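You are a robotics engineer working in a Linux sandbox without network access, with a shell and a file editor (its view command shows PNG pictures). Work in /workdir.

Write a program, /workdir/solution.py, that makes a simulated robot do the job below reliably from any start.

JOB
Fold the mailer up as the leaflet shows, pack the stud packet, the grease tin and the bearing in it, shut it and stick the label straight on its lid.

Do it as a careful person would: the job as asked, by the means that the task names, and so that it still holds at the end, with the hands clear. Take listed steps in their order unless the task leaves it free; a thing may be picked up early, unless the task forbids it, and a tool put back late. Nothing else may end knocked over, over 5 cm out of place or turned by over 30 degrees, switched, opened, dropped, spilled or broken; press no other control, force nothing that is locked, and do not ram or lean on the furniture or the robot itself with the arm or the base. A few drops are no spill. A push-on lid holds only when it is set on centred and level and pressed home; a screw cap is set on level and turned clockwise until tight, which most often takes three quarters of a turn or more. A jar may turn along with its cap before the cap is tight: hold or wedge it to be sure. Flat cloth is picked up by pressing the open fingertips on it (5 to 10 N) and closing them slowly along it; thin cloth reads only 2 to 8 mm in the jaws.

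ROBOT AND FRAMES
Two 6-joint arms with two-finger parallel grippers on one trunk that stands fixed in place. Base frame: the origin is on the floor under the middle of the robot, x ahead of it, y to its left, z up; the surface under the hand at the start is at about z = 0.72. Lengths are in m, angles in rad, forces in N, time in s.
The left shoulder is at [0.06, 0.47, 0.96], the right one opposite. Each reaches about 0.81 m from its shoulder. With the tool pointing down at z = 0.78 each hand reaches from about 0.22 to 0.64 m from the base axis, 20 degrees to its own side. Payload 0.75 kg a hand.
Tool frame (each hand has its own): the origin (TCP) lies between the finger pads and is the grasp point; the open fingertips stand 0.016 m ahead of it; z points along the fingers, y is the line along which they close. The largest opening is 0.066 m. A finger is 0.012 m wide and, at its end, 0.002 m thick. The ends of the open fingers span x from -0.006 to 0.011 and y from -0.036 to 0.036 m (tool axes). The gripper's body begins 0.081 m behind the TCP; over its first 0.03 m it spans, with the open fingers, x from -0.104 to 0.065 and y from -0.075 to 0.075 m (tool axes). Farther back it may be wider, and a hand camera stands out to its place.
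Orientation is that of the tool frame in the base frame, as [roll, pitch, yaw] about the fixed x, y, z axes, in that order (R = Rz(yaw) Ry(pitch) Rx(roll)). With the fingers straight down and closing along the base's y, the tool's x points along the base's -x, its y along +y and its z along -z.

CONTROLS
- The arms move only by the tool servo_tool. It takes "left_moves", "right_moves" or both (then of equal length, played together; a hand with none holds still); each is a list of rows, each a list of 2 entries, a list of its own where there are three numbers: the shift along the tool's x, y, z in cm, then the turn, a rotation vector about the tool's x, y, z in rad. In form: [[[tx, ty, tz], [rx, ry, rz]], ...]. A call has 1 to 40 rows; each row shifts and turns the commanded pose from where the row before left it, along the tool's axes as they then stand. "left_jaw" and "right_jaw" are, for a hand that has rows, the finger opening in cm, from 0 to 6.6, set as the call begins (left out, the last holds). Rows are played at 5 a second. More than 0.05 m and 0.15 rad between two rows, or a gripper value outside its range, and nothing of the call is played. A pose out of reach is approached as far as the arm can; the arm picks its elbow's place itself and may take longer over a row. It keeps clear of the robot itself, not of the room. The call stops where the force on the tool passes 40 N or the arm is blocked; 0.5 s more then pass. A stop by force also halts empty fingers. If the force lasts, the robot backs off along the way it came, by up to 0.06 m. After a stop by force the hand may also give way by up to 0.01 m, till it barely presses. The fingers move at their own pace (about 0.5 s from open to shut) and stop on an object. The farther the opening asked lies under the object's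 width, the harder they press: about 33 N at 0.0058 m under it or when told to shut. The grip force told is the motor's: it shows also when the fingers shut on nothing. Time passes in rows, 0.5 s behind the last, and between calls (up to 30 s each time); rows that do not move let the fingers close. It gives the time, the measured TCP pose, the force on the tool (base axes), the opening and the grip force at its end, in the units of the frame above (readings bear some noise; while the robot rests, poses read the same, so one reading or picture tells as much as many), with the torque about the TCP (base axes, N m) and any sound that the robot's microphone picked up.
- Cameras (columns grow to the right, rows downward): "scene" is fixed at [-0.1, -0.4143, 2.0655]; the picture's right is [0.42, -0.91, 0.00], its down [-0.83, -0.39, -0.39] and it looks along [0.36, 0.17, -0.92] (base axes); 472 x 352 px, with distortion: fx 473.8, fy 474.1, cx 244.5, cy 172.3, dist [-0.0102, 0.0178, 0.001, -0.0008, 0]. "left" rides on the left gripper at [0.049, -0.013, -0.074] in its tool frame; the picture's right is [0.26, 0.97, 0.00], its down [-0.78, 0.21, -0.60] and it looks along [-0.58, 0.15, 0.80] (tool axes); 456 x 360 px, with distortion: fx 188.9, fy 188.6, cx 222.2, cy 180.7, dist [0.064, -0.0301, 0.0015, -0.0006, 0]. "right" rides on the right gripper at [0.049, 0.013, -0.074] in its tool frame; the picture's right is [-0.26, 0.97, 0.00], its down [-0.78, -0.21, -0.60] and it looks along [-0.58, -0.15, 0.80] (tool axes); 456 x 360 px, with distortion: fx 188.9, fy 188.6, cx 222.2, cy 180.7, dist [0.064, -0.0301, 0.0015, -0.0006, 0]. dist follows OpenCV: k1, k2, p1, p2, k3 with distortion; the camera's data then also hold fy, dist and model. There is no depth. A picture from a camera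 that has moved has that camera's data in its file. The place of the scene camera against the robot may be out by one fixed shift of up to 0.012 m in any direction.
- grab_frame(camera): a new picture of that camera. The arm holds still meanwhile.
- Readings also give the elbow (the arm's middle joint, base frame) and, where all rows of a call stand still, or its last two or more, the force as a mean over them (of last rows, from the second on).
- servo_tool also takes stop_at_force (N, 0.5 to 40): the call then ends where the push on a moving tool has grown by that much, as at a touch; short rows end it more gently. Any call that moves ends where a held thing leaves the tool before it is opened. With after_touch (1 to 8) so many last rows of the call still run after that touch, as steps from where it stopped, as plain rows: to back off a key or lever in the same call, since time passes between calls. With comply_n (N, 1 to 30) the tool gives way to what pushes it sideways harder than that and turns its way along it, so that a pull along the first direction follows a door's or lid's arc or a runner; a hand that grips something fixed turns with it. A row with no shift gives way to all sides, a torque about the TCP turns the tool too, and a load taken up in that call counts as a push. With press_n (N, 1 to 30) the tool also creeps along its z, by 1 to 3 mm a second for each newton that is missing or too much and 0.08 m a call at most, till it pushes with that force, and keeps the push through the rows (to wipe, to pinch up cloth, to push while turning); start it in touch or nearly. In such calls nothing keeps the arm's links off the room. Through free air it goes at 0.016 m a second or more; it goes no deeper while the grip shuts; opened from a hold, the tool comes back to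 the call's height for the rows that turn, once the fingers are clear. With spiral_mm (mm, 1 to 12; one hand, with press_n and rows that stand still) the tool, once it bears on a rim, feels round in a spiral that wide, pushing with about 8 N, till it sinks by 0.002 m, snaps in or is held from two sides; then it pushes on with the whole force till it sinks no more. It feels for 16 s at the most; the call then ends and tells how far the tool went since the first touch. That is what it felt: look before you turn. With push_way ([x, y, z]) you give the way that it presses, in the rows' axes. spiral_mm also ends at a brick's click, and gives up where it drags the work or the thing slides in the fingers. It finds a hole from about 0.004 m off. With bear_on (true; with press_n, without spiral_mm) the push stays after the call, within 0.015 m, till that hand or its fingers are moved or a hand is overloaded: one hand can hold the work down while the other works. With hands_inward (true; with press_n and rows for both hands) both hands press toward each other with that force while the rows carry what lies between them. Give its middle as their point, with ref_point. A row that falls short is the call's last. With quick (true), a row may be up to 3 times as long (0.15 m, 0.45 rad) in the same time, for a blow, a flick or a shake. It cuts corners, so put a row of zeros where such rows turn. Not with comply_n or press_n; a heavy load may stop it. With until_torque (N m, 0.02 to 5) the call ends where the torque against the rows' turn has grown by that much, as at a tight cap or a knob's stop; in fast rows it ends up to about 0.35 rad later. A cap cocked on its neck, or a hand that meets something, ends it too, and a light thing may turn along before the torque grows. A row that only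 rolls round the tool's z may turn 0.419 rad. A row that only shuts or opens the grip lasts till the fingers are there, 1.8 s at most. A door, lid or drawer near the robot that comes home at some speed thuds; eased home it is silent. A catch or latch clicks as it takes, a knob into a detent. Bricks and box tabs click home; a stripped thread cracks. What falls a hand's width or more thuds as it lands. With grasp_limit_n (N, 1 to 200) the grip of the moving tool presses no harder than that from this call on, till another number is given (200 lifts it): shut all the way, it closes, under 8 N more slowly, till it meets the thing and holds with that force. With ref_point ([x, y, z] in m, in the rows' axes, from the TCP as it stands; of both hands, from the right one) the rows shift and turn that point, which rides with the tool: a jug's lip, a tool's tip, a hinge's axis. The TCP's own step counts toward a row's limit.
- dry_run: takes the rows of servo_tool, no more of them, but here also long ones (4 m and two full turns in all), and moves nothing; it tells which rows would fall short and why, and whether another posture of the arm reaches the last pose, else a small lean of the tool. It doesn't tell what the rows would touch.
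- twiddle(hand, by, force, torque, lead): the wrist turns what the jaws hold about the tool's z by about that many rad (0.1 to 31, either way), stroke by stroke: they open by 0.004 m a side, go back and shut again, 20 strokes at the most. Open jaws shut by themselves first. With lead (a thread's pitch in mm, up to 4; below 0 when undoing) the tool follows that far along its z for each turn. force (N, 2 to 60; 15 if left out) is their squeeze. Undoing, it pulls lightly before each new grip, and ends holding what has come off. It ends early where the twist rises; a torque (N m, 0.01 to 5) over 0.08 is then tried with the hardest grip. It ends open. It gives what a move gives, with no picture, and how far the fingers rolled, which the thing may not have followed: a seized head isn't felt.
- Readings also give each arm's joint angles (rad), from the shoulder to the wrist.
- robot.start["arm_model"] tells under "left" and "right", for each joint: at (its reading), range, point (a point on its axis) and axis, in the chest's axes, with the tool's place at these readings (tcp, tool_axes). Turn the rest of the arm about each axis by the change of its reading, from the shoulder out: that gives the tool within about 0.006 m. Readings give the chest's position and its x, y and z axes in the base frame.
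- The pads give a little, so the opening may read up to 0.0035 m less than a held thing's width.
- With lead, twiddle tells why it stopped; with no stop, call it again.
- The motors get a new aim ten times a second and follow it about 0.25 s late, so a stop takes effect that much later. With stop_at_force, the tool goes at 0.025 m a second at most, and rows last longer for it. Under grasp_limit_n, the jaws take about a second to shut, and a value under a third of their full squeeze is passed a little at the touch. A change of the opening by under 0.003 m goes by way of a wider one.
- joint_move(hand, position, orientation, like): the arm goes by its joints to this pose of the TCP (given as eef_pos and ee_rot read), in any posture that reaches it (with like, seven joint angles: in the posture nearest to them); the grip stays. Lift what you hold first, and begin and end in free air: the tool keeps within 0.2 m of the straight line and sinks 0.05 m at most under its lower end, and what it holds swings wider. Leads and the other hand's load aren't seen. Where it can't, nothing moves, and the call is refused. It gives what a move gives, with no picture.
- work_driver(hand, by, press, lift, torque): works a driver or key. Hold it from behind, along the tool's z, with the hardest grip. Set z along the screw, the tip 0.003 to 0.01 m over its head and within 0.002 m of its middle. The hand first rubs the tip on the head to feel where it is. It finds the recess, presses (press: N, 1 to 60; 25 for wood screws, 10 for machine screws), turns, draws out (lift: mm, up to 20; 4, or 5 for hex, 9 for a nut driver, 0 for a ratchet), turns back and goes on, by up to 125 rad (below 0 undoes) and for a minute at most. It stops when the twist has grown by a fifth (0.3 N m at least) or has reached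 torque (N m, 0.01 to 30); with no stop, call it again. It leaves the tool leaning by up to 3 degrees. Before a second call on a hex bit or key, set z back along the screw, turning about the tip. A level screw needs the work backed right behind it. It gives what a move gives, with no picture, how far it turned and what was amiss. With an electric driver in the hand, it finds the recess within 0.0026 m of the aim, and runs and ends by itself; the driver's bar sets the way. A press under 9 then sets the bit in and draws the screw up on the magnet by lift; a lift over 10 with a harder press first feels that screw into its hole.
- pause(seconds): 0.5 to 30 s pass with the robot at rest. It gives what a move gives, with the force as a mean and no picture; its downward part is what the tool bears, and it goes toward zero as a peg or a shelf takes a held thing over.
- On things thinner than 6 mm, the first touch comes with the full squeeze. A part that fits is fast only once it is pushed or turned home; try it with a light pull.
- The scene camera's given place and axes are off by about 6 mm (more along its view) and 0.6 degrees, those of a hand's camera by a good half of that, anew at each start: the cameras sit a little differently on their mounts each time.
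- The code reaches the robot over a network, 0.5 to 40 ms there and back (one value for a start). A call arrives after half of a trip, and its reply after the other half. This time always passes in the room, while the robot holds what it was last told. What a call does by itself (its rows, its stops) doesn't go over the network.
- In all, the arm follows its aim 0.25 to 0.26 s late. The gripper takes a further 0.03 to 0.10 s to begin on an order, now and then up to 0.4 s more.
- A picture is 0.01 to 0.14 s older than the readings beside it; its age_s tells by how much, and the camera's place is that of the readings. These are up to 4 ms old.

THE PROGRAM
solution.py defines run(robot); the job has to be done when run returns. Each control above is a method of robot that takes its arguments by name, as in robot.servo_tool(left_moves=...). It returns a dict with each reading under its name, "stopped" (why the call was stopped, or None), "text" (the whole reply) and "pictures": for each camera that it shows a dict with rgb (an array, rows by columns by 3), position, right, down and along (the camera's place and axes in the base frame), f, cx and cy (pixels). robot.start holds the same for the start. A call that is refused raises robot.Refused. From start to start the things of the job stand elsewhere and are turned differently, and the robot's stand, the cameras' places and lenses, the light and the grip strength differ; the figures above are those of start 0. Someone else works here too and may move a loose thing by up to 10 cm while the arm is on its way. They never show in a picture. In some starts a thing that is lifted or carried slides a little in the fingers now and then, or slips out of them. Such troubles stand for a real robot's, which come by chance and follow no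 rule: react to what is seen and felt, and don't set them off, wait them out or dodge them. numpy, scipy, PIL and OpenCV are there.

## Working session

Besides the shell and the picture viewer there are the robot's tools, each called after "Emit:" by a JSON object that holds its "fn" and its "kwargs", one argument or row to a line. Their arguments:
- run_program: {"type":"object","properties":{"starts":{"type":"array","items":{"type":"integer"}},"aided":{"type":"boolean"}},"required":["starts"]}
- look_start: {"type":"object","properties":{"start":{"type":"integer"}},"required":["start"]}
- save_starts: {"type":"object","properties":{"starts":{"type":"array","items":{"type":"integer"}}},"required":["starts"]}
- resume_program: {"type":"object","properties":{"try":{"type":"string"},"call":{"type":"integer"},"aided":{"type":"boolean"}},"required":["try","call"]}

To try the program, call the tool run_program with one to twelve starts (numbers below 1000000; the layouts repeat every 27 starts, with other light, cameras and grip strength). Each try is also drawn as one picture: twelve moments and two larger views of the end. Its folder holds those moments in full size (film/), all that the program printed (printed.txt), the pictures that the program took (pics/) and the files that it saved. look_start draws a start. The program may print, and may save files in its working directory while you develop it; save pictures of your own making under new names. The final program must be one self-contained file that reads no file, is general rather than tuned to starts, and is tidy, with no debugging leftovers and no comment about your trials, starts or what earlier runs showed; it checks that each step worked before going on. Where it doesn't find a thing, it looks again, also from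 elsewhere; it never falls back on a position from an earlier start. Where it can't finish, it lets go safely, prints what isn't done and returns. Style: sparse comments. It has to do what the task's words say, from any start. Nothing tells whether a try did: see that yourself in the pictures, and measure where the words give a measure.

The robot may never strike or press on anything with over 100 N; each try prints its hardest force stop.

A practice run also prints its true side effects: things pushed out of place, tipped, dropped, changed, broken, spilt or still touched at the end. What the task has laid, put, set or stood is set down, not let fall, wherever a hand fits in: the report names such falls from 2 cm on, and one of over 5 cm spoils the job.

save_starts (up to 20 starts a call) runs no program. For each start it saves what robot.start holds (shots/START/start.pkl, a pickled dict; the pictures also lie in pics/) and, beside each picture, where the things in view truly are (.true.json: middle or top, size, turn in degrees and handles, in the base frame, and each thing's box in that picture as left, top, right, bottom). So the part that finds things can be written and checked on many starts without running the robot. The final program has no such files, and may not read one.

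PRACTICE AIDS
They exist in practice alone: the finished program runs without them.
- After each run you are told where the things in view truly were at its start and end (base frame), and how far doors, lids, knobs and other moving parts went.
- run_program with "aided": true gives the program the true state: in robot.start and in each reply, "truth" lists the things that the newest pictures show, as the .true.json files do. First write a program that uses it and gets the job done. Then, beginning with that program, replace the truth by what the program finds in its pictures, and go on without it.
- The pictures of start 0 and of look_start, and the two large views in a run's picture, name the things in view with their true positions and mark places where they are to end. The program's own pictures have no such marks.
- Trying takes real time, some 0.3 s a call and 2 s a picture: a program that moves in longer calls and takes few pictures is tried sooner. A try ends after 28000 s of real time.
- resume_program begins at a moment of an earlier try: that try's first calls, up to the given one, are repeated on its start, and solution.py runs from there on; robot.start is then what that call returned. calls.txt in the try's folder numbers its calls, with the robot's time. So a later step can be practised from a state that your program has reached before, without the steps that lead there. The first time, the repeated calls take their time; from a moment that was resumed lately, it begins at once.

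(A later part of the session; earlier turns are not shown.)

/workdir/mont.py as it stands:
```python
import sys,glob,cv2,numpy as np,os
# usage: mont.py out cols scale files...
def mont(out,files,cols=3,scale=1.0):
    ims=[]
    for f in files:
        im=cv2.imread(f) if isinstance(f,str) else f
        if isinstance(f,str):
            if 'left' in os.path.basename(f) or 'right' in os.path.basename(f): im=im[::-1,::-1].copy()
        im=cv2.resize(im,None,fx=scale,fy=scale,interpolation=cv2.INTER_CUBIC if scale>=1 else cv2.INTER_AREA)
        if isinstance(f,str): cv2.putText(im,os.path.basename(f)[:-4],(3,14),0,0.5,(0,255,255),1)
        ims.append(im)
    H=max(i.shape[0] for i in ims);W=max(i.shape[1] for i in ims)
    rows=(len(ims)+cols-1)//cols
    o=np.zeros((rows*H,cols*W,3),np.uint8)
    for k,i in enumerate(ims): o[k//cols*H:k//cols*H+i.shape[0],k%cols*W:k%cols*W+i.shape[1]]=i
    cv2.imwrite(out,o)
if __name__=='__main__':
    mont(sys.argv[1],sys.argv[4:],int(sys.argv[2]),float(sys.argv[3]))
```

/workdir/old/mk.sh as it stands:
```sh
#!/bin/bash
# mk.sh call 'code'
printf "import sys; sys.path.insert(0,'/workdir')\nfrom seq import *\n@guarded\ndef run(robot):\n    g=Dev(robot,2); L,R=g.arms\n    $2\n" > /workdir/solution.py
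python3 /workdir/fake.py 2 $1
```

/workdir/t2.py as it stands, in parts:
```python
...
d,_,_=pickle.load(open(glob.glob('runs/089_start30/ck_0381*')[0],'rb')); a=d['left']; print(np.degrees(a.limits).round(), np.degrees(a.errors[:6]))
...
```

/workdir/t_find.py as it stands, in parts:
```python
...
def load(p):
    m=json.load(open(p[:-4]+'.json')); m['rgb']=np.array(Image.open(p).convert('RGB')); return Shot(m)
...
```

View /workdir/runs/100_start90/film.png

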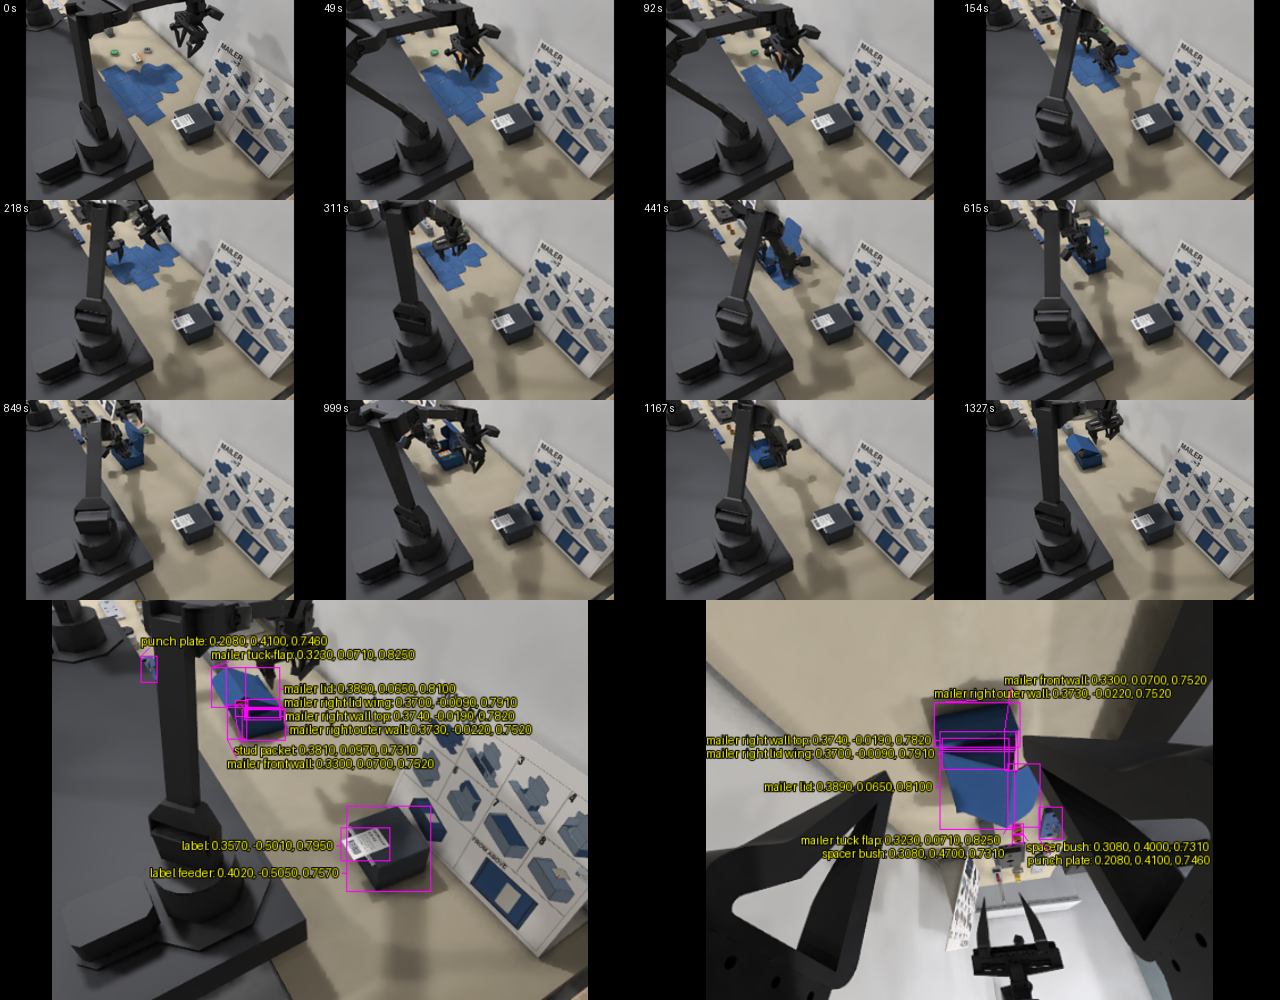

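View /workdir/runs/100_start95/film.png

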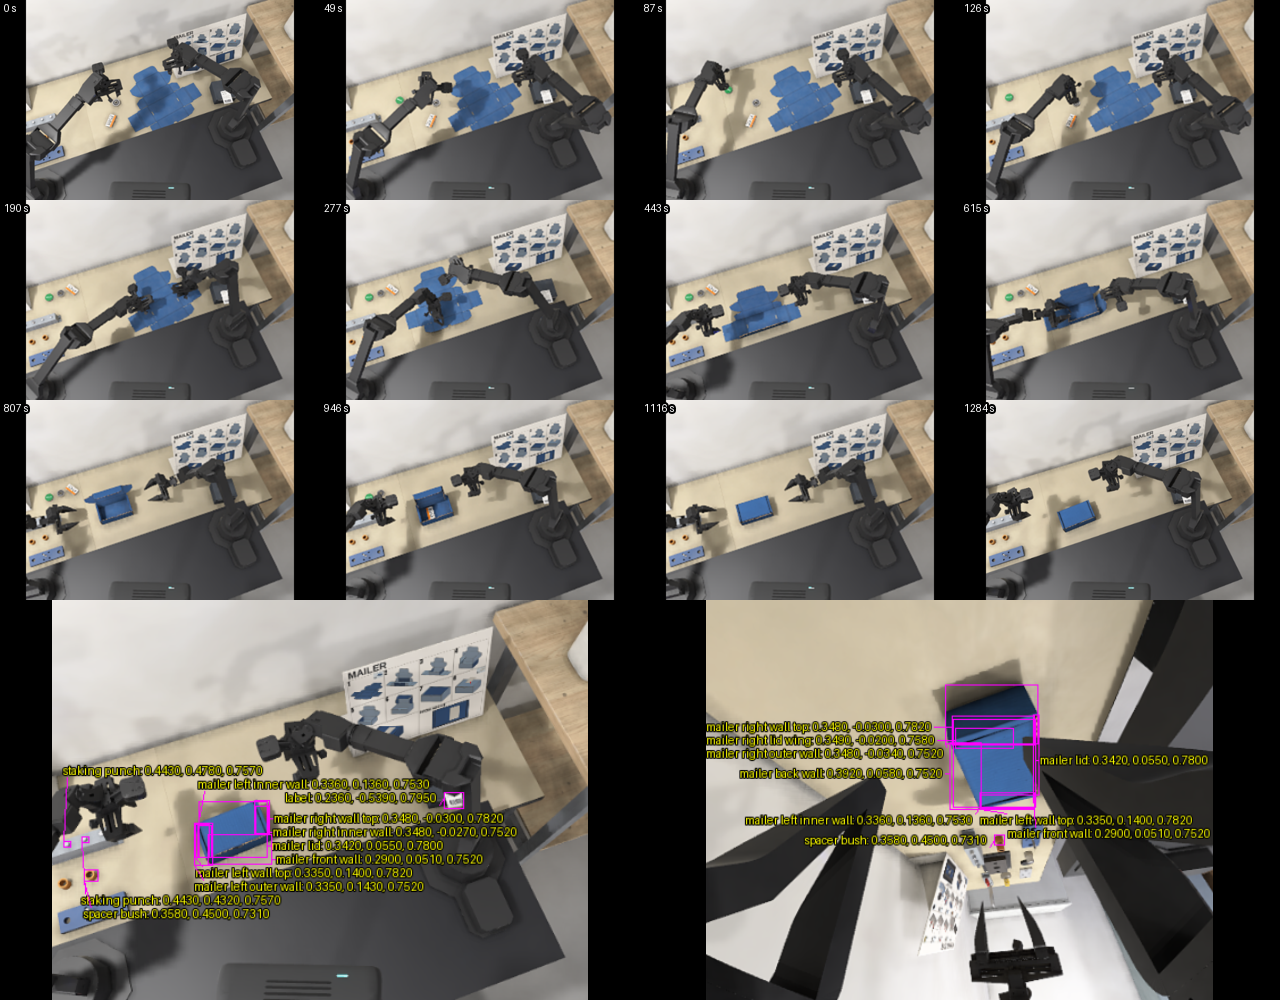

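```bash
cd /workdir && cat src/f_label.py; sed -n '/def fold_flaps/,$p' src/d_fold.py
```

```text
from e_pack import *

LABEL_VIEWS = [(270, -400, 260), (270, -500, 260), (350, -330, 230), (350, -560, 230), (230, -450, 220)]
LABEL_U, LABEL_V, LID_Z = 20, -1, 62
LABEL_JAW = 18
FEEDER = np.vstack([grid(range(-60, 61, 2), range(-14, 10, 2), z).reshape(-1, 3) for z in (0, -4, -8)])


def label_pinch(v, lean, tilt):
    """A pinch from the right on the label's front or back corner, with the hand tilted toward its middle."""
    square = full((16, v, 1, -lean, 0, -90 * np.sign(v)))
    return swung(square, square[:3], pose_frame(square)[:3, 1], tilt)


def facing(place, v):
    """The label's place, taken the way round that puts its free end at v."""
    return place + (0, 0, 180 * (v > 0))


class Labeller(Bench):
    label_hold = None

    def find_label(self):
        self.survey(["label"], LABEL_VIEWS, (STAND_X, 490), (-680, -200))

    def measure_label(self):
        """The height of the label on the feeder, with its place seen from close above."""
        for _ in range(4):
            before = self.things["label"]
            self.travel(self.right, placed(before, (0, -10, 150, 0, 0, 90)))
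            shot, = self.shoot(self.right)
            if not self.notice_again(shot, "label"):
                self.find_label()
                continue
            self.things["label"], height, share = fit_label(shot, self.things["label"], frame(HEIGHTS["label"] * Z))
            if share > 0.6 and np.abs(self.things["label"] - before).max() < 20:
                return HEIGHTS["label"] + height
        raise Failed("the label wasn't seen clearly")

    def label_grasp(self, height):
        """The figures of a pinch that fits between the feeder and the robot's stand."""
        label, options = self.things["label"], []
        points = np.r_[carry(flat(*label), FEEDER), STAND[np.abs(STAND[:, 1] - label[1]) < 200] - height * Z]
        for v, lean, tilt in product((-28, -30, -32, 28, 30, 32), range(30, 51, 5), range(0, 30, 5)):
            room = min(6, *(clearance(placed(facing(label, v), shifted(label_pinch(v, lean, tilt), u)), points, LABEL_JAW) for u in (0, 10)))
            if room > 0:
                options.append((room + min(room, 2) + lean / 4.5 - tilt / 15 - abs(v) / 10 - 4 * (v > 0), v, lean, tilt))
        for _, v, *angles in sorted(options, reverse=True)[:40]:
            with suppress(Failed):
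                if self.admits(self.right, [placed(facing(label, v), shifted(label_pinch(v, *angles), 10, 0, height + z)) for z in range(46, -5, -5)]):
                    return v, *angles
        raise Failed("the label can't be reached")

    def peel(self):
        """Take the label off the feeder. Tells the figures of the pinch with which it then slopes by 20 degrees."""
        right, height = self.right, self.measure_label()
        v, lean, tilt = self.label_grasp(height)
        place, pinch = facing(self.things["label"], v), raised(label_pinch(v, lean, tilt), height)
        self.go(right, [shifted(pinch, 10, -v / 6, 70), shifted(pinch, 10, 0, 16)], 12, LABEL_JAW, place=place)
        self.settle(right, 1.5)
        self.go(right, shifted(pinch, 10), 4, place=place)
        self.settle(right, 1)
        self.go(right, pinch, 3, place=place)
        self.grip(right, 0)
        self.go(right, raised(pinch, 15), 2, place=place)
        self.go(right, [shifted(pinch, 0, -v / 4, 40), shifted(label_pinch(v, 50, tilt), 0, -v / 3, height + 80)], 3.5, place=place)
        return v, 70, tilt

    def label_on(self, plane):
        """The place of the peeled label on a plane in the mailer's axes, by the left camera."""
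        shot, = self.shoot(self.left)
        plane = flat(*self.mailer.place) @ plane
        score, place = spot(shot, "peeled label", (-30, 30), (-30, 30), plane)
        return fit_label(shot, place, plane)[0] if score > 0.5 else None

    def lay_label(self):
        left, right = self.arms
        self.label_hold = self.label_hold or self.peel()
        laying = shifted(label_pinch(*self.label_hold), LABEL_U - 1, LABEL_V, LID_Z - 1)
        self.go(right, shifted(laying, 170, 0, 110), 15, 0)
        self.work({right: [raised(laying, 60), raised(laying, 24)], left: (60, 0, 130, -6, 0, 180)}, 12)
        self.settle(right, 1)
        error = self.label_on(frame((LABEL_U, LABEL_V, LID_Z + 15), turn(-V * np.radians(24))))
        if error is None:
            self.label_hold = None
            raise Failed("the label isn't in the fingers")
        laying = swung(shifted(laying, 2 - error[0], -error[1]), (LABEL_U, LABEL_V, 0), Z, -error[2])
        self.go(right, raised(laying, 20), 4)
        pin = full((8 - LABEL_U, LABEL_V, LID_Z, -25, 0, 180))
        self.go(right, raised(laying, 8), 2)
        self.go(left, raised(pin, 30), jaw=48)
        self.go(left, [pin, pushing(pin, 0, 0, -9)], 4)
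        self.go(right, raised(laying, 11), jaw=8)
        self.go(right, shifted(laying, 25, 0, 11), 2)
        self.go(right, [shifted(laying, 50, 0, 40), shifted(laying, 150, 0, 90)])
        self.go(left, raised(pin, 15), 5)

    def press_label(self):
        for u in (-17, 0, 17):
            dab = full((-LABEL_U - u, LABEL_V, LID_Z, -12, 0, 180))
            for opening in (0, 32, 62):
                self.go(self.left, raised(dab, 14), jaw=opening)
                self.go(self.left, [dab] + [pushing(dab, 0, 0, -8)] * 5 + [dab, raised(dab, 14)], 5)

    def label_error(self):
        self.travel(self.left, placed(self.mailer.place, mirrored((10, 0, 140, -12, 0, 180))))
        return self.label_on(frame((LABEL_U, LABEL_V, LID_Z)))

    def label(self):
        self.achieve("the label isn't on the lid", self.lay_label, lambda: self.label_error() is not None)
        self.press_label()
        error = self.label_error()
        if error is None or np.any(np.abs(error) > (10, 10, 5)):
            raise Failed("the label isn't straight on the lid")
    def fold_flaps(self):
        def folded(flap, angle):
            return self.look(flap, views=(FROM_LOW, FROM_FRONT)) and self.mailer.folds[flap] > angle

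        self.bring_to(LID_STATION)
        self.attempt("the tuck flap isn't creased", self.crease_tuck, lambda: folded("tuck", 35))
        for arm in self.arms[::-1]:
            self.attempt("a wing isn't folded in", lambda: self.sweep_wing(arm), lambda: folded(("wing", arm.side), 82))

    def crease_lid(self):
        """Bend the lid forward by its ridge and let it spring back."""
        stages = (-4, 62, 0, 0), (0, 78, 6, 0), (15, 78, 7, 2), (30, 72, 5, 3), (41, 68, 3, 4), (28, 62, 0, 2), (8, 62, 0, 0)
        path = [roof(angle, tuck, 29, 16, *push) for angle, tuck, *push in stages]
        self.go(self.left, [shifted(path[0], 150, 24, 14), shifted(path[0], 0, 24, 14)], jaw=29)
        self.go(self.left, path[:5], 6)
        self.go(self.left, path[5:], 8)
        self.go(self.left, [shifted(path[-1], 0, 20, 18), shifted(path[-1], 150, 20, 18)])
        self.mailer.folds["lid"] = 15

    def lower_lid(self):
        """Bring the lid down with one finger while the other steers the tuck in."""
        (left, right), folds = self.arms, self.mailer.folds
        start, tuck = min(folds["lid"] + folds["back"] - 92, 50), min(folds["tuck"], 75)
        pin, touch = (84, 0, 63.5, -45, 0, 90), roof(start, tuck, 66, 33)
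        self.go(right, [shifted(pin, 90, 0, 50), shifted(pin, 12, 0, 10), shifted(pin, 1, 0, 4)], 20, 0)
        self.settle(right)
        self.go(right, [pin, pushing(pin, 0, 0, -12), pushing(pin, 0, 0, -24)], 4)
        self.go(left, [shifted(touch, 150, 14, 22), shifted(touch, 0, 14, 22)], jaw=66)
        self.go(left, [touch, roof(start + 2, 76, 66, 33, 2), roof(start + 5, 90, 66, 33, 4)], 4)
        self.peek()
        for angle in np.linspace(min(start + 10, 55), 68, 5):
            with suppress(Slipped):  # The tuck leaves the fingers as it enters the mailer.
                self.go(left, roof(angle, 113, 53, 33, 4, np.interp(angle, (25, 45), (0, 6))), 6, 54)
                self.settle(left, 4, 2)
            self.peek()
        for angle, force in ((70, 10), (80, 12), (90, 15), (90, 25)):
            self.go(left, palm(angle, force), 3, 66)
            self.peek()
            if left.pose()[2] > left.aim[2] + 8:
                break
        else:
            self.wait(15)
        self.go(left, [palm(angle, 0), raised(palm(angle, 0), 20)], 3)
        self.work({left: [raised(palm(angle, 0), 30), shifted(palm(angle, 0), 130, 0, 80)], right: [shifted(pin, 2, 0, 8), shifted(pin, 90, 0, 50)]})
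        folds.update({"lid": 91, "tuck": 88, ("wing", -1): 90, ("wing", 1): 90})

    def square_up(self):
        """Draw the shut mailer toward the robot between the hands and press its front and back upright."""
        def clamp(path):
            return {arm: [(u, -arm.side * v, z, -45, 0, 180, 0, arm.side * force, 0) for u, v, z, force in path] for arm in self.arms}

        way, squeeze = [(90, 60, 110, 0), (0, 76, 80, 0), (-14, 74, 48, 0)], [(-14, 63, 48, force) for force in (0, 3, 6, 9)]
        self.work(clamp(way), 20, dict.fromkeys(self.arms, 0))
        self.work(clamp(squeeze), 4)
        self.mailer.place[0] = 345
        self.work(clamp(squeeze[-1:]), 8)
        self.work(clamp(squeeze[1:]))
        self.wait(8)
        self.work(clamp(squeeze[::-1] + way[1::-1]), 10)

    def shut(self):
        def lid_beyond(angle):
            return self.look("lid", "tuck", views=[FROM_LOW]) and self.mailer.folds["lid"] + self.mailer.folds["back"] - 90 > angle

        self.attempt("the lid isn't creased", self.crease_lid, lambda: lid_beyond(4))
        self.achieve("the lid doesn't stay shut", self.lower_lid, lambda: lid_beyond(85), 5)
        self.achieve("the lid has come open", self.square_up, lambda: lid_beyond(85), 1)
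```

```bash
cd /workdir && cat > pl.py <<'P'
import glob,json,re,sys
run,a,b=sys.argv[1],int(sys.argv[2]),int(sys.argv[3])
L=[l for l in open(f'runs/{run}/calls.txt')]; G=[(int(l.split()[0]),l.split()[1]) for l in L if 'grab_frame' in l]
P=sorted(glob.glob(f'runs/{run}/pics/*.png'),key=lambda p:int(re.findall(r'(\d+)_[a-z]+\.png',p)[0])); P=[p for p in P if '/000_' not in p]
G=G[len(G)-len(P):]
for g,p in zip(G,P):
    if a<=g[0]<=b:
        m=json.load(open(p[:-4]+'.json')); print(*g,p.split('/')[-1],[round(v*1000) for v in m['position']],[round(v,2) for v in m['along']])
P
python3 pl.py 100_start95 610 720; sed -n '615,$p' runs/100_start95/calls.txt | awk '{printf "%s:%s:%s ", $1,$2,substr($4,1,3)}'; echo; python3 mont.py v/a.png 4 0.7 runs/100_start89/pics/{067,086,534,540,556,562,565,568,581,603,609,648}_left.png
```

```text
610 1121.4 665_left.png [373, 321, 945] [0.12, -0.81, -0.57]
611 1121.5 666_right.png [364, -212, 941] [0.13, 0.79, -0.6]
620 1149.2 675_left.png [344, 335, 817] [0.15, -0.95, 0.28]
621 1149.2 676_right.png [328, -222, 814] [0.14, 0.95, 0.27]
624 1154.0 679_left.png [337, 323, 945] [0.12, -0.81, -0.57]
625 1154.0 680_right.png [326, -213, 940] [0.12, 0.79, -0.59]
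628 1159.5 683_right.png [182, -517, 965] [0.52, -0.22, -0.83]
649 1184.7 705_left.png [325, 132, 944] [0.19, -0.69, -0.7]
652 1188.9 708_right.png [187, -515, 964] [0.5, -0.23, -0.83]
670 1221.5 726_left.png [326, 175, 940] [0.18, -0.61, -0.77]
682 1240.8 739_left.png [327, 134, 944] [0.19, -0.69, -0.7]
685 1245.0 742_right.png [188, -517, 964] [0.5, -0.23, -0.83]
706 1269.7 763_left.png [327, 132, 944] [0.19, -0.69, -0.7]
615:1130.3:ser 616:1138.9:pau 617:1143.1:ser 618:1148.2:ser 619:1149.1:ser 620:1149.2:gra 621:1149.2:gra 622:1153.0:ser 623:1153.9:ser 624:1154.0:gra 625:1154.0:gra 626:1158.5:ser 627:1159.5:ser 628:1159.5:gra 629:1160.3:dry 630:1164.1:ser 631:1164.8:ser 632:1166.2:ser 633:1166.9:ser 634:1167.7:ser 635:1168.4:ser 636:1169.8:ser 637:1170.8:ser 638:1171.5:ser 639:1172.3:ser 640:1173.5:ser 641:1175.1:ser 642:1176.4:ser 643:1177.2:joi 644:1178.8:ser 645:1180.3:ser 646:1181.1:joi 647:1183.7:ser 648:1184.6:ser 649:1184.7:gra 650:1187.9:ser 651:1188.8:ser 652:1188.9:gra 653:1189.7:dry 654:1193.5:ser 655:1194.2:ser 656:1195.7:ser 657:1196.5:ser 658:1197.2:ser 659:1198.0:ser 660:1199.3:ser 661:1200.2:ser 662:1202.4:ser 663:1207.0:ser 664:1214.0:ser 665:1218.2:ser 666:1218.9:ser 667:1219.7:ser 668:1220.5:ser 669:1221.5:ser 670:1221.5:gra 671:1222.3:ser 672:1223.3:ser 673:1224.8:ser 674:1226.4:ser 675:1227.2:joi 676:1228.7:ser 677:1230.3:ser 678:1231.1:joi 679:1238.1:ser 680:1239.8:ser 681:1240.8:ser 682:1240.8:gra 683:1244.0:ser 684:1245.0:ser 685:1245.0:gra 686:1245.9:dry 687:1249.7:ser 688:1250.5:ser 689:1251.8:ser 690:1252.6:ser 691:1253.3:ser 692:1254.1:ser 693:1255.4:ser 694:1256.4:ser 695:1257.2:ser 696:1257.9:ser 697:1259.2:ser 698:1260.7:ser 699:1262.3:ser 700:1263.1:joi 701:1264.6:ser 702:1266.2:ser 703:1267.0:joi 704:1268.7:ser 705:1269.7:ser 706:1269.7:gra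 707:1270.5:ser 708:1271.8:ser 709:1273.3:ser 710:1274.9:ser 711:1275.7:joi 712:1277.2:ser 713:1278.4:ser 714:1279.2:joi 715:1283.7:ser 
```

View /workdir/v/a.png

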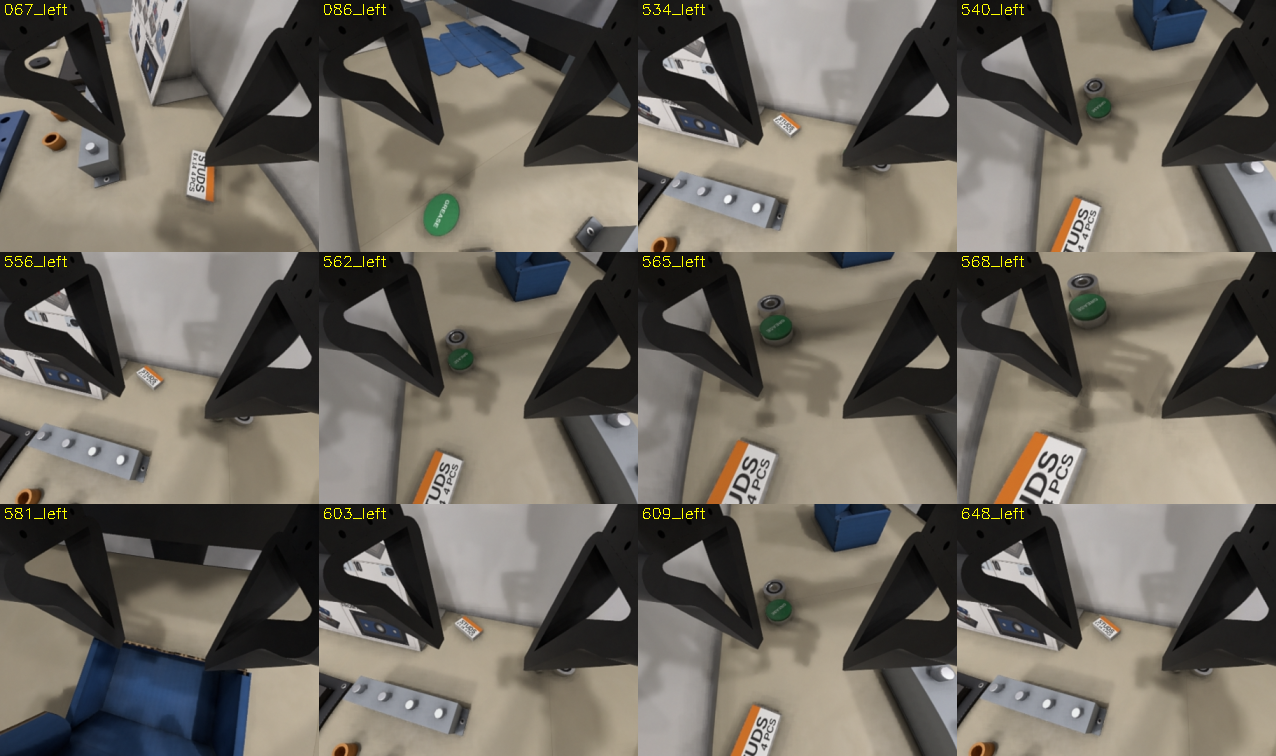

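```bash
cd /workdir && cat dev1.py mk.sh full.sh; cat dry.py | head -70; ls *.py *.sh
```

```text
"""dev harness: logging, truth comparison and checkpoints around the real classes"""
import sys,pickle,re,os,glob,json,traceback,time,importlib,copy; sys.path.insert(0,'/workdir/src')
TOP=sorted(glob.glob('/workdir/src/[a-z]_*.py'))[-1].split('/')[-1][:-3]
globals().update(vars(importlib.import_module(TOP))|{'__name__':'dev1'})
import copy
np.set_printoptions(suppress=True,precision=1,linewidth=200)
def f(v,d=0): return '('+' '.join(f'{x:z.{d}f}' for x in v)+')'
NAMES={'front':'front wall','back':'back wall','lid':'lid','tuck':'tuck flap'}
for s_,w_ in ((1,'right'),(-1,'left')):
    for k_,n_ in (('front ear','front ear'),('back ear','back ear'),('wing','lid wing'),('outer','outer wall'),('top','wall top'),('inner','inner wall')): NAMES[k_,s_]=w_+' '+n_
short=lambda n:''.join(w[0] for w in n.split())
Base=globals().get('Job',Folder)
class Tap:
    def __init__(s,robot): s.r=robot; s.start=robot.start; s.Refused=robot.Refused; s.n=0; s.T={}; s.new={}; s.note(robot.start)
    def note(s,r): s.new={t['name']:t for t in r.get('truth',[])}; s.T.update(s.new); [t.update(n=s.n) for t in s.new.values()]
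    def __getattr__(s,k):
        def call(**a):
            s.n+=1; r=getattr(s.r,k)(**a); s.note(r); return r
        return call
class Dev(Base):
    G=np.zeros(2); cheat=False
    def __init__(s,robot):
        sys.stdout=open('out.txt','w',buffering=1); s.log=open('log.txt','w',buffering=1); s.shown={}; tap=Tap(robot)
        if robot.start['time']<.5: super().__init__(tap)
        s.robot=tap
    def save(s,name):
        d={k:v for k,v in vars(s).items() if k not in ('robot','log','reply','last')}
        for sh,*_ in s.sightings: sh.rgb=sh.card=None
        print('ck',s.robot.n,name,file=s.log)
        pickle.dump((d,s.robot.n,s.robot.T),open(f'ck_{s.robot.n:04d}_{name}.pkl','wb'))
    def load(s,run,call):
        d,s.robot.n,T=pickle.load(open(glob.glob(f'/workdir/runs/{run}*/ck_{call:04d}_*.pkl')[0],'rb')); vars(s).update(d); s.reply=s.robot.start; s.robot.T={**T,**s.robot.T}; s.shown={}
    def say(s,*a): print(*a); print(*a,file=s.log)
    def true(s,n):
        t=s.robot.T.get(n); return np.r_[np.array(t['centre'][:2])*1000+s.G,t['yaw']] if t else np.full(3,np.nan)
    def changes(s):
        o=[]
        if 'mailer' in s.robot.new:
            d=relative(s.mailer.place,np.r_[s.true('mailer')[:2],0,0,0,s.true('mailer')[2]])[[0,1,5]]; d[2]=wrap(d[2]); t=s.robot.T['mailer']['tilt']; o.append('M'+f(d)+(f't{t}' if t else ''))
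        for n,t in sorted(s.robot.new.items()):
            if 'now' in t and n.startswith('mailer') and abs(t['now']-s.shown.get(n,0))>1.5: s.shown[n]=t['now']; o.append(short(n[7:])+f"={t['now']:.0f}")
        for n in WIDTHS:
            if (t:=s.robot.new.get(n)) and np.abs(np.subtract(p:=(*np.array(t['centre'])*1000,t['yaw']/2,t['tilt']),s.shown.get(n,0))).max()>3: s.shown[n]=p; o.append(n[:2]+f((*p[:2],p[2]-720,t['yaw']))+(f"t{t['tilt']}" if t['tilt'] else ''))
        return ' '.join(o)
    def call(s,control,**k):
        r=super().call(control,**k); B=s.mailer.place
        print(f"#{s.robot.n}",*[f"{a.name[0].upper()}{f(relative(B,a.aim)[:3])} e{f((relative(B,a.pose())-relative(B,a.aim))[:3])} F{f(a.force@flat(*B)[:3,:3])}"+(f" o{a.opening:.0f}" if .5<a.opening<65 else '') for a in s.arms if a.name+'_moves' in k],s.changes(),r.get('heard') or '',file=s.log)
        if r['stopped'] or 'short' in r['text']: s.say(f'  !#{s.robot.n}',(r['stopped'] or r['text'][r['text'].find('short')-60:])[:150])
        return r
    def adjust(s,sg):
        r=super().adjust(sg); n=len(sg)*6; print('  adjust',len(sg),'rms',round(float(np.sqrt(np.mean(r[:n]**2))),2),'prior',round(float(np.sqrt(np.mean(r[n:]**2))),2),s.changes(),file=s.log); return r
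    def calibrate(s,*a):
        super().calibrate(*a); s.G=np.nan_to_num(s.G+(s.mailer.place-s.true('mailer'))[:2]); s.say('cal',f(s.mailer.place,1),'gauge',f(s.G,1))
    def shoot(s,*a):
        r=super().shoot(*a); s.last=getattr(s,'last',[])[-5:]+r; return r
    def dump(s,kind,n,*extra):
        S=[copy.copy(x) for x in s.last[-n:]]
        for x in S: x.given=x.camera(); x.arm=None; x.rgb=np.float16(x.rgb); x.card=np.int8(x.card)
        pickle.dump((S,s.robot.T,set(s.robot.new),s.G,*extra),open(f'{kind}_{s.robot.n:04d}.pkl','wb'))
    def look(s,*h,**k):
        before=copy.deepcopy(s.mailer); m=s.mailer; SH.clear(); n0=s.robot.n
        try: r=super().look(*h,**k)
        except Failed:
            if not s.cheat: raise
            r=s.last
        finally:
            s.dump('look',len(k.get('arms') or s.arms)*(1+len(k.get('views',()))),before,h); T={n:t['now'] if (t:=s.robot.T.get('mailer '+w)) and t['n']>n0+1 else np.nan for n,w in NAMES.items()}; old=getattr(s,'told',dict.fromkeys(T,0)); s.told={n:m.folds[n] if np.isnan(T[n]) else T[n] for n in T}
            s.say(f'look#{s.robot.n} t{s.reply["time"]:.0f}',f(SH,2),f(m.place),'e'+f(wrap(m.place-s.true('mailer'))),*[f'{short(NAMES[n])} {s.told[n]:.0f}'+'?'*int(np.isnan(T[n]))+(f'/{m.folds[n]:.0f}' if abs(T[n]-m.folds[n])>3 else '') for n in T if n in h or abs(T[n]-m.folds[n])>7 or abs(s.told[n]-old[n])>4])
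        if s.cheat:
            m.folds.update({n:a for n,a in T.items() if abs(a-m.folds[n])>4})
            if np.abs(wrap(m.place-s.true('mailer'))).max()>3: m.place=s.true('mailer')
        s.save('look'); return r
    def notice(s,shot,name,*a):
        r=super().notice(shot,name,*a)
        if r:
            e=wrap(s.things[name]-s.true(name))[:3 if name in YAWS else 2]; print('notice',name,f(s.things[name]),f(e),f(SC[-1:],2),file=s.log)
            if np.abs(e).max()>15: s.say('  notice',name,f(s.things[name]),'e',f(e))
        return r
    def peek(s): s.robot.grab_frame(camera='right')
    def glance(s,arm):
        r=super().glance(arm)
        if arm.aim[2]<50: s.dump('low',1,s.things,arm.aim)
        return r
    def close_in(s,arm,n,g,wary):
        r=super().close_in(arm,n,g,wary)
        if not r: s.say(f'  again#{s.robot.n}',n,f(s.things[n]))
        return r
    def rel(s,n):
        t=s.robot.T.get(n)
        return n[:2]+f(relative(s.true('mailer'),np.r_[s.true(n)[:2],t['centre'][2]*1000-720,0,0,t['yaw']])[[0,1,2,5]])+(f"t{t['tilt']}" if t['tilt'] else '') if t else ''
    def packed(s,n):
        r=super().packed(n); s.say('  packed',n,r,*[s.rel(k) for k in WIDTHS]); return r
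    def label_on(s,p):
        r=super().label_on(p); s.dump('label',1,p,s.mailer); s.say(f'label#{s.robot.n}',r,s.rel('label'),s.robot.T.get('label',{}).get('foot_top_z','')); return r
    def park(s,n):
        super().park(n); s.say(f'  parked#{s.robot.n}',n,f(s.things[n])); s.save('park')
    def recover(s):
        e=sys.exc_info()[1]; s.say(f'RECOVER#{s.robot.n}',repr(e)[:150],[x.name+':'+str(x.lineno) for x in traceback.extract_tb(e.__traceback__) if x.name not in ('go','work','move','achieve','<lambda>')] if e else ''); super().recover()
SH=[]; Mailer.fixed=frozenset()
def _spy(cls,name,fn):
    old=getattr(cls,name)
    def new(*a,**k): r=old(*a,**k); fn(r); return r
    setattr(cls,name,new)
_spy(Mailer,'fit',SH.append)
import c_bench; SC=[]; _spy(c_bench,'spot',lambda r:SC.append(r[0]))
def guarded(fn):
    def run(robot):
        g=Dev(robot)
        try: fn(g)
        except Exception as e: g.say('EXC',repr(e),[(x.name,x.lineno) for x in traceback.extract_tb(e.__traceback__)][1:])
    return run
#!/bin/bash
printf "import sys; sys.path.insert(0,'/workdir')\nfrom dev1 import *\n@guarded\ndef run(g):\n    $1\n" > /workdir/solution.py
#!/bin/bash
/workdir/mk.sh "g.prepare(); g.fold(); g.pack(); g.shut(); g.label(); g.look(); g.say('DONE')"
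from fake import *
for st in map(int,sys.argv[2:]) if sys.argv[2:] else range(27):
    g=Fake(st); t=time.time()
    try:
        g.prepare()
        if sys.argv[1]=='all': g.fold()
        else: g.mailer.folds.update(back=87,front=87,tuck=64)
        g.pack(); g.shut(); g.label(); g.both(raised(WATCH, 50))
    except (SystemExit,Failed) as e: print('EXC',e)
    print(st,*g.notes,round(time.time()-t)); g.report()
blank0.py
build.sh
dev0.py
dev1.py
dry.py
ed.py
exp1.py
fake.py
full.sh
inside.py
last.sh
lay.py
lg.sh
lib0.py
lk.py
ll.sh
mk.sh
mkcal.py
mont.py
near.py
off.py
outs.sh
pl.py
pn.py
pn.sh
sd.sh
seq.py
solution.py
sum.sh
t1.py
t2.py
t_ear.py
t_find.py
t_find.sh
t_find2.py
t_find3.py
t_glare.py
t_hunt.py
t_l.py
t_lab.py
t_lab2.py
t_q.py
t_stop.py
t_stop2.py
t_things.py
t_wall.py
vis0.py
```

```bash
cd /workdir && python3 pl.py 100_start90 540 720 | awk '{printf "%s:%s ", $1,$3}'; echo; sed -n '555,$p' runs/100_start90/calls.txt | awk '{printf "%s:%s:%s ", $1,$2,substr($4,1,3)}' | cut -c1-1500; echo; grep -c joint_move runs/100_*/calls.txt; sed -n '1,110p' src/d_fold.py
```

```text
550:601_left.png 554:605_left.png 555:606_right.png 562:613_left.png 563:614_right.png 566:617_left.png 567:618_right.png 588:640_left.png 589:641_right.png 592:644_left.png 593:645_right.png 616:669_left.png 617:670_right.png 620:673_left.png 621:674_right.png 645:699_left.png 646:700_right.png 649:703_left.png 650:704_right.png 675:730_left.png 676:731_right.png 679:734_left.png 680:735_right.png 706:762_left.png 707:763_right.png 710:766_left.png 711:767_right.png 
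555:1015.1:gra 556:1019.2:ser 557:1024.0:ser 558:1026.2:ser 559:1027.9:ser 560:1033.3:ser 561:1034.2:ser 562:1034.3:gra 563:1034.3:gra 564:1037.9:ser 565:1038.8:ser 566:1038.9:gra 567:1038.9:gra 568:1044.2:ser 569:1044.9:ser 570:1046.3:ser 571:1049.6:ser 572:1052.6:ser 573:1053.5:ser 574:1054.3:ser 575:1055.0:ser 576:1056.8:ser 577:1058.9:ser 578:1059.9:ser 579:1062.8:ser 580:1064.1:ser 581:1066.3:ser 582:1067.4:ser 583:1068.5:ser 584:1070.7:ser 585:1072.7:ser 586:1079.2:ser 587:1080.1:ser 588:1080.1:gra 589:1080.2:gra 590:1083.8:ser 591:1084.7:ser 592:1084.7:gra 593:1084.8:gra 594:1090.1:ser 595:1090.8:ser 596:1091.6:ser 597:1092.5:ser 598:1093.9:ser 599:1096.8:ser 600:1099.6:ser 601:1100.5:ser 602:1101.5:ser 603:1102.4:ser 604:1103.3:ser 605:1104.1:ser 606:1105.2:ser 607:1107.3:ser 608:1108.4:ser 609:1109.6:ser 610:1110.3:ser 611:1125.9:pau 612:1128.0:ser 613:1130.0:ser 614:1136.6:ser 615:1137.5:ser 616:1137.6:gra 617:1137.6:gra 618:1141.4:ser 619:1142.3:ser 620:1142.4:gra 621:1142.4:gra 622:1147.7:ser 623:1148.5:ser 624:1149.2:ser 625:1150.0:ser 626:1151.3:ser 627:1154.2:ser 628:1157.4:ser 629:1158.2:ser 630:1158.9:ser 631:1159.7:ser 632:1160.4:ser 633:1161.1:ser 634:1162.0:ser 635:1162.7:ser 636:1164.8:ser 637:1165.9:ser 638:1167.1:ser 639:1167.8:ser 640:1183.3:pau 641:1185.5:ser 642:1187.5:ser 643:1194.0:ser 644:1195.0:ser 645:1195.0:gra 646:1195.1:gra 647:1198.9:ser 648:1199.8:ser 649:1199.8:gra 650:1199.9:gra 651:1205.2:ser 652:1206.0:ser 653:1206.7:ser 654:1207.5:ser 

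runs/100_start103/calls.txt:2
runs/100_start105/calls.txt:2
runs/100_start81/calls.txt:2
runs/100_start82/calls.txt:2
runs/100_start83/calls.txt:4
runs/100_start84/calls.txt:2
runs/100_start89/calls.txt:10
runs/100_start90/calls.txt:4
runs/100_start91/calls.txt:2
runs/100_start95/calls.txt:10
runs/100_start96/calls.txt:2
runs/100_start97/calls.txt:2
from c_bench import *

SIDE_WALL = (84, -15, 28, 0, 13, 270)
OFF_SIDE_WALL = [SIDE_WALL, (85, -25, 110, 0, 13, 270), (170, -25, 140, 0, 5, 270)]
SIDE_STATES = [(90, 87, 93), (0, 0, 0), *product((0, 15, 30, 50), (0, 38), (12, 40, 70))]


def on_finger(pose, opening, way):
    """The pose that puts one open finger, the one further against way, where the given pose has its tips."""
    across = pose_frame(pose)[:3, 1]
    return shifted(pose, *(across * np.sign(across @ way) * opening / 2))


def unwound(path):
    path = np.array(path)
    path[:, 5] = np.unwrap(path[:, 5], period=360)
    return list(path)


def on_side(angle, push=2, inward=0):
    """Fingertips (u, z, push_u, push_z) that carry the far edge of a side which stands at this angle."""
    cos, sin = heading(angle)
    return 88.2 + 124 * cos, 124 * sin - 9.5, -push * sin - inward * cos, push * cos - inward * sin


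def spanning(back, front, lean, force):
    """The pose in which the fingers, coming from the side, touch these two points."""
    across = unit(back - front)
    up = np.cross(U, across)
    cos, sin = heading(lean)
    along = -(cos * up + sin * U)
    return pushing(frame_pose(frame((back + front) / 2 + 5 * sin * up, np.c_[np.cross(-across, along), -across, along]), 180), *force)


def lid_frame(angle):
    return frame((-8, 53, 62.4), turn(U * np.radians(angle)))


def roof(angle, tuck, opening, reach, down=0, forward=0):
    """One finger on the lid and one so far out on the tuck, with the push in the lid's axes."""
    cos, sin = heading(tuck)
    v, z = 1.5 * cos - reach * sin, 100.3 + reach * cos + 1.5 * sin
    contacts = carry(lid_frame(angle), [(0, 1.5, z - np.sqrt(opening ** 2 - (1.5 - v) ** 2)), (0, v, z)])
    return spanning(*contacts, np.interp(angle, (0, 40), (62, 50)), lid_frame(angle)[:3, :3] @ (0, -forward, -down))


def palm(angle, force):
    back = carry(lid_frame(angle), (0, 1.5, 45.5))
    return spanning(back, back - 66 * np.r_[0, heading(-10)], 50, (0, 0, -force))


class Folder(Bench):
    def at_station(self, within):
        return np.all(np.abs(self.mailer.place - self.station) < within)

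    def hold(self, arm, pose, press, jaw=0):
        self.go(arm, [raised(pose, 70), raised(pose, 9)], jaw=jaw)
        self.go(arm, [pose, pushing(pose, 0, 0, -press / 2), pushing(pose, 0, 0, -press)], 4)

    def slide(self):
        """Slide the flat blank toward its station under two fingertips, turning it by 40 degrees at most."""
        start = self.mailer.place
        start[2] = -90 + wrap(start[2] + 90)
        angle = np.clip(-90 - start[2], -40, 40)
        end = self.station if abs(angle) < 40 else np.r_[(400, -10) - 33 * heading(start[2] + angle + 90), start[2] + angle]
        paths = {}
        for arm in self.arms:
            spot = np.r_[(0, 20) - 85 * arm.side * heading(90 - start[2] - angle / 2), 3]
            tips = [carry(flat(*place), spot) for place in np.linspace(start, end, 4)]
            lean_x = np.interp(tips[0][0], (240, 400), (-10, 10))
            lean_y = arm.side * np.interp(arm.side * tips[0][1], (100, 250), (22, 50))
            paths[arm] = [full((*tip, lean_x, lean_y, 0)) for tip in tips]
        self.move({arm: [raised(path[0], 90), raised(path[0], 9)] for arm, path in paths.items()}, jaws=dict.fromkeys(self.arms, 0))
        self.move({arm: [path[0], pushing(path[0], 0, 0, -8)] for arm, path in paths.items()}, 4)
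        self.move({arm: [pushing(p, *(3 * unit(path[-1] - path[0])[:2]), -8) for p in path] for arm, path in paths.items()}, 10)
        self.move({arm: [path[-1], raised(path[-1], 60)] for arm, path in paths.items()}, 15)
        self.mailer.place = end.copy()

    def tow(self):
        """Draw the mailer to its station by its front wall."""
        cos, sin = heading(self.mailer.folds["front"])
        grasp = (26, -51.5 - 44 * cos, 1.5 + 44 * sin, -8, 0, 180)
        way = [shifted(grasp, 120, -20, 80, -10, 15), shifted(grasp, 0, -12, 45, 0, 18), shifted(grasp, 0, 0, 20, 0, 8), grasp]
        self.go(self.left, way, 15, 30)
        self.grip(self.left, 0)
        self.mailer.place = self.station.copy()
        self.go(self.left, raised(grasp, 1), 12)
        self.grip(self.left, 30)
        self.go(self.left, way[::-1])

    def least_y(self):
        """How far to the right the label feeder lets the mailer lie."""
        return min(carry(flat(*self.things["label"]), 45 * V)[1], -340) + 415

    def bring_to(self, station):
        self.station = np.maximum(station, (0, self.least_y(), -90))
        step = self.tow if self.mailer.folds["front"] > 50 else self.slide
        self.achieve("the mailer can't be put in place", step, lambda: self.look() and self.at_station((8, 12, 3.5)), 9)

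    def attempt(self, what, step, done, tries=4):
        """Achieve a step for which the mailer has to lie at its station."""
        def in_place():
            if not self.at_station((16, 24, 7)):
                self.bring_to(self.station)
            step()

        self.achieve(what, in_place, done, tries)

    def pinch_up(self, arm, edge, outward, spin, tilt, length, squeeze, press):
        """Bend a flat flap up: one finger stands behind its hinge, the other catches its edge, and the hand rolls.
```

```bash
cd /workdir && grep joint_move runs/100_start{83,90}/calls.txt; d=runs/100_start90/pics; python3 mont.py v/a.png 4 0.8 $d/601_left.png $d/605_left.png $d/606_right.png $d/617_left.png $d/640_left.png $d/641_right.png $d/644_left.png $d/645_right.png $d/669_left.png $d/670_right.png $d/699_left.png $d/762_left.png
```

```text
runs/100_start83/calls.txt:1 0.8 s joint_move
runs/100_start83/calls.txt:2 1.6 s joint_move
runs/100_start83/calls.txt:94 140.0 s joint_move
runs/100_start83/calls.txt:97 142.3 s joint_move
runs/100_start90/calls.txt:1 0.8 s joint_move
runs/100_start90/calls.txt:2 1.6 s joint_move
runs/100_start90/calls.txt:716 1322.3 s joint_move
runs/100_start90/calls.txt:719 1326.0 s joint_move
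```

View /workdir/v/a.png

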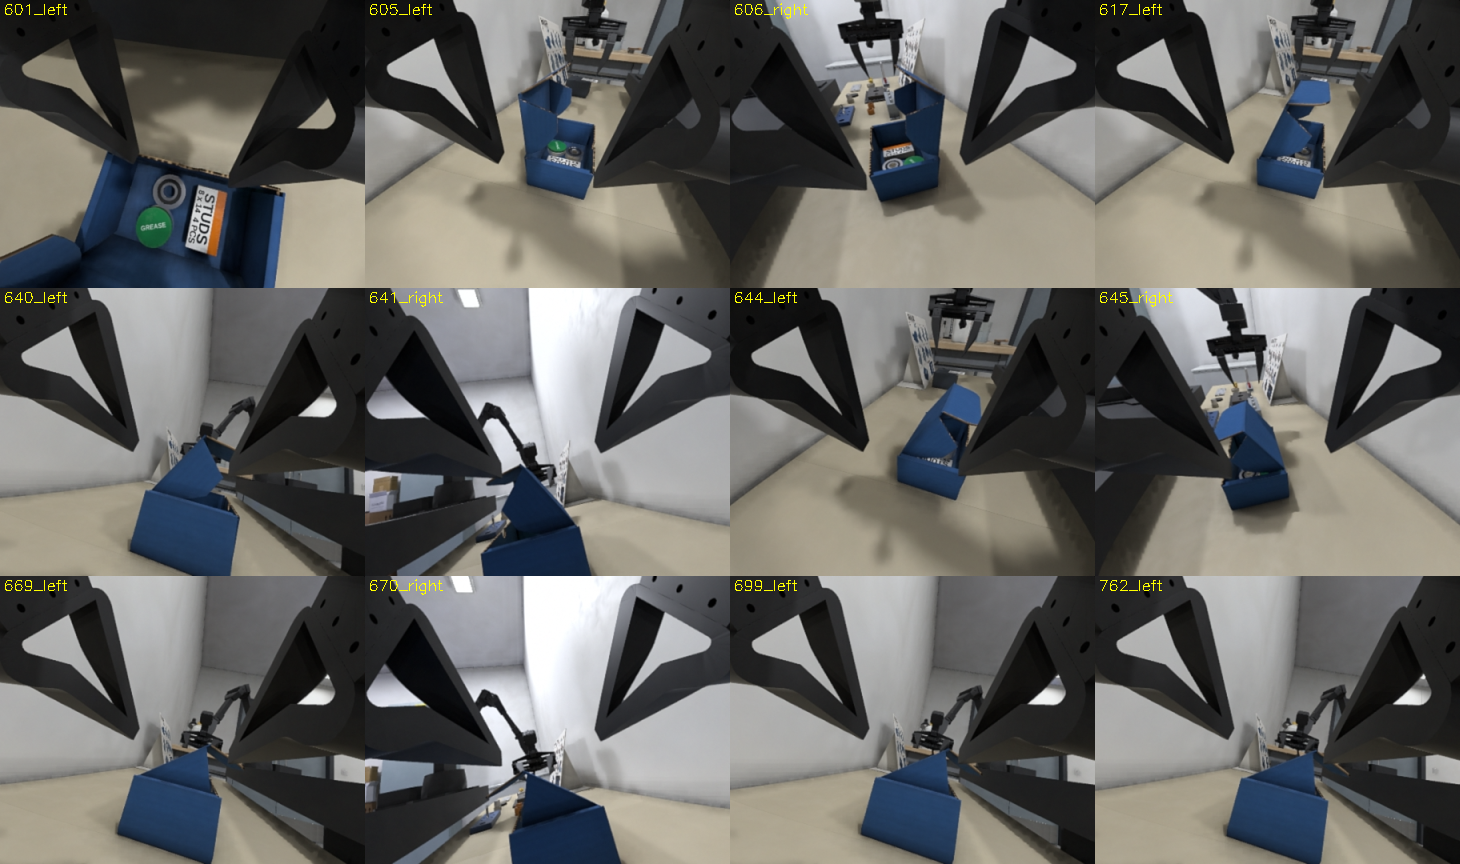

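```bash
cd /workdir && d=runs/100_start95/pics; python3 mont.py v/a.png 3 1 $d/683_right.png $d/708_right.png $d/726_left.png; ls -d runs/*_start{14,41,68} | tail; ./full.sh
```

```text
runs/060_start14
runs/062_start14
runs/063_start14
runs/072_start14
runs/073_start14
runs/076_start14
runs/087_start41
ls: cannot access 'runs/*_start68': No such file or directory
```

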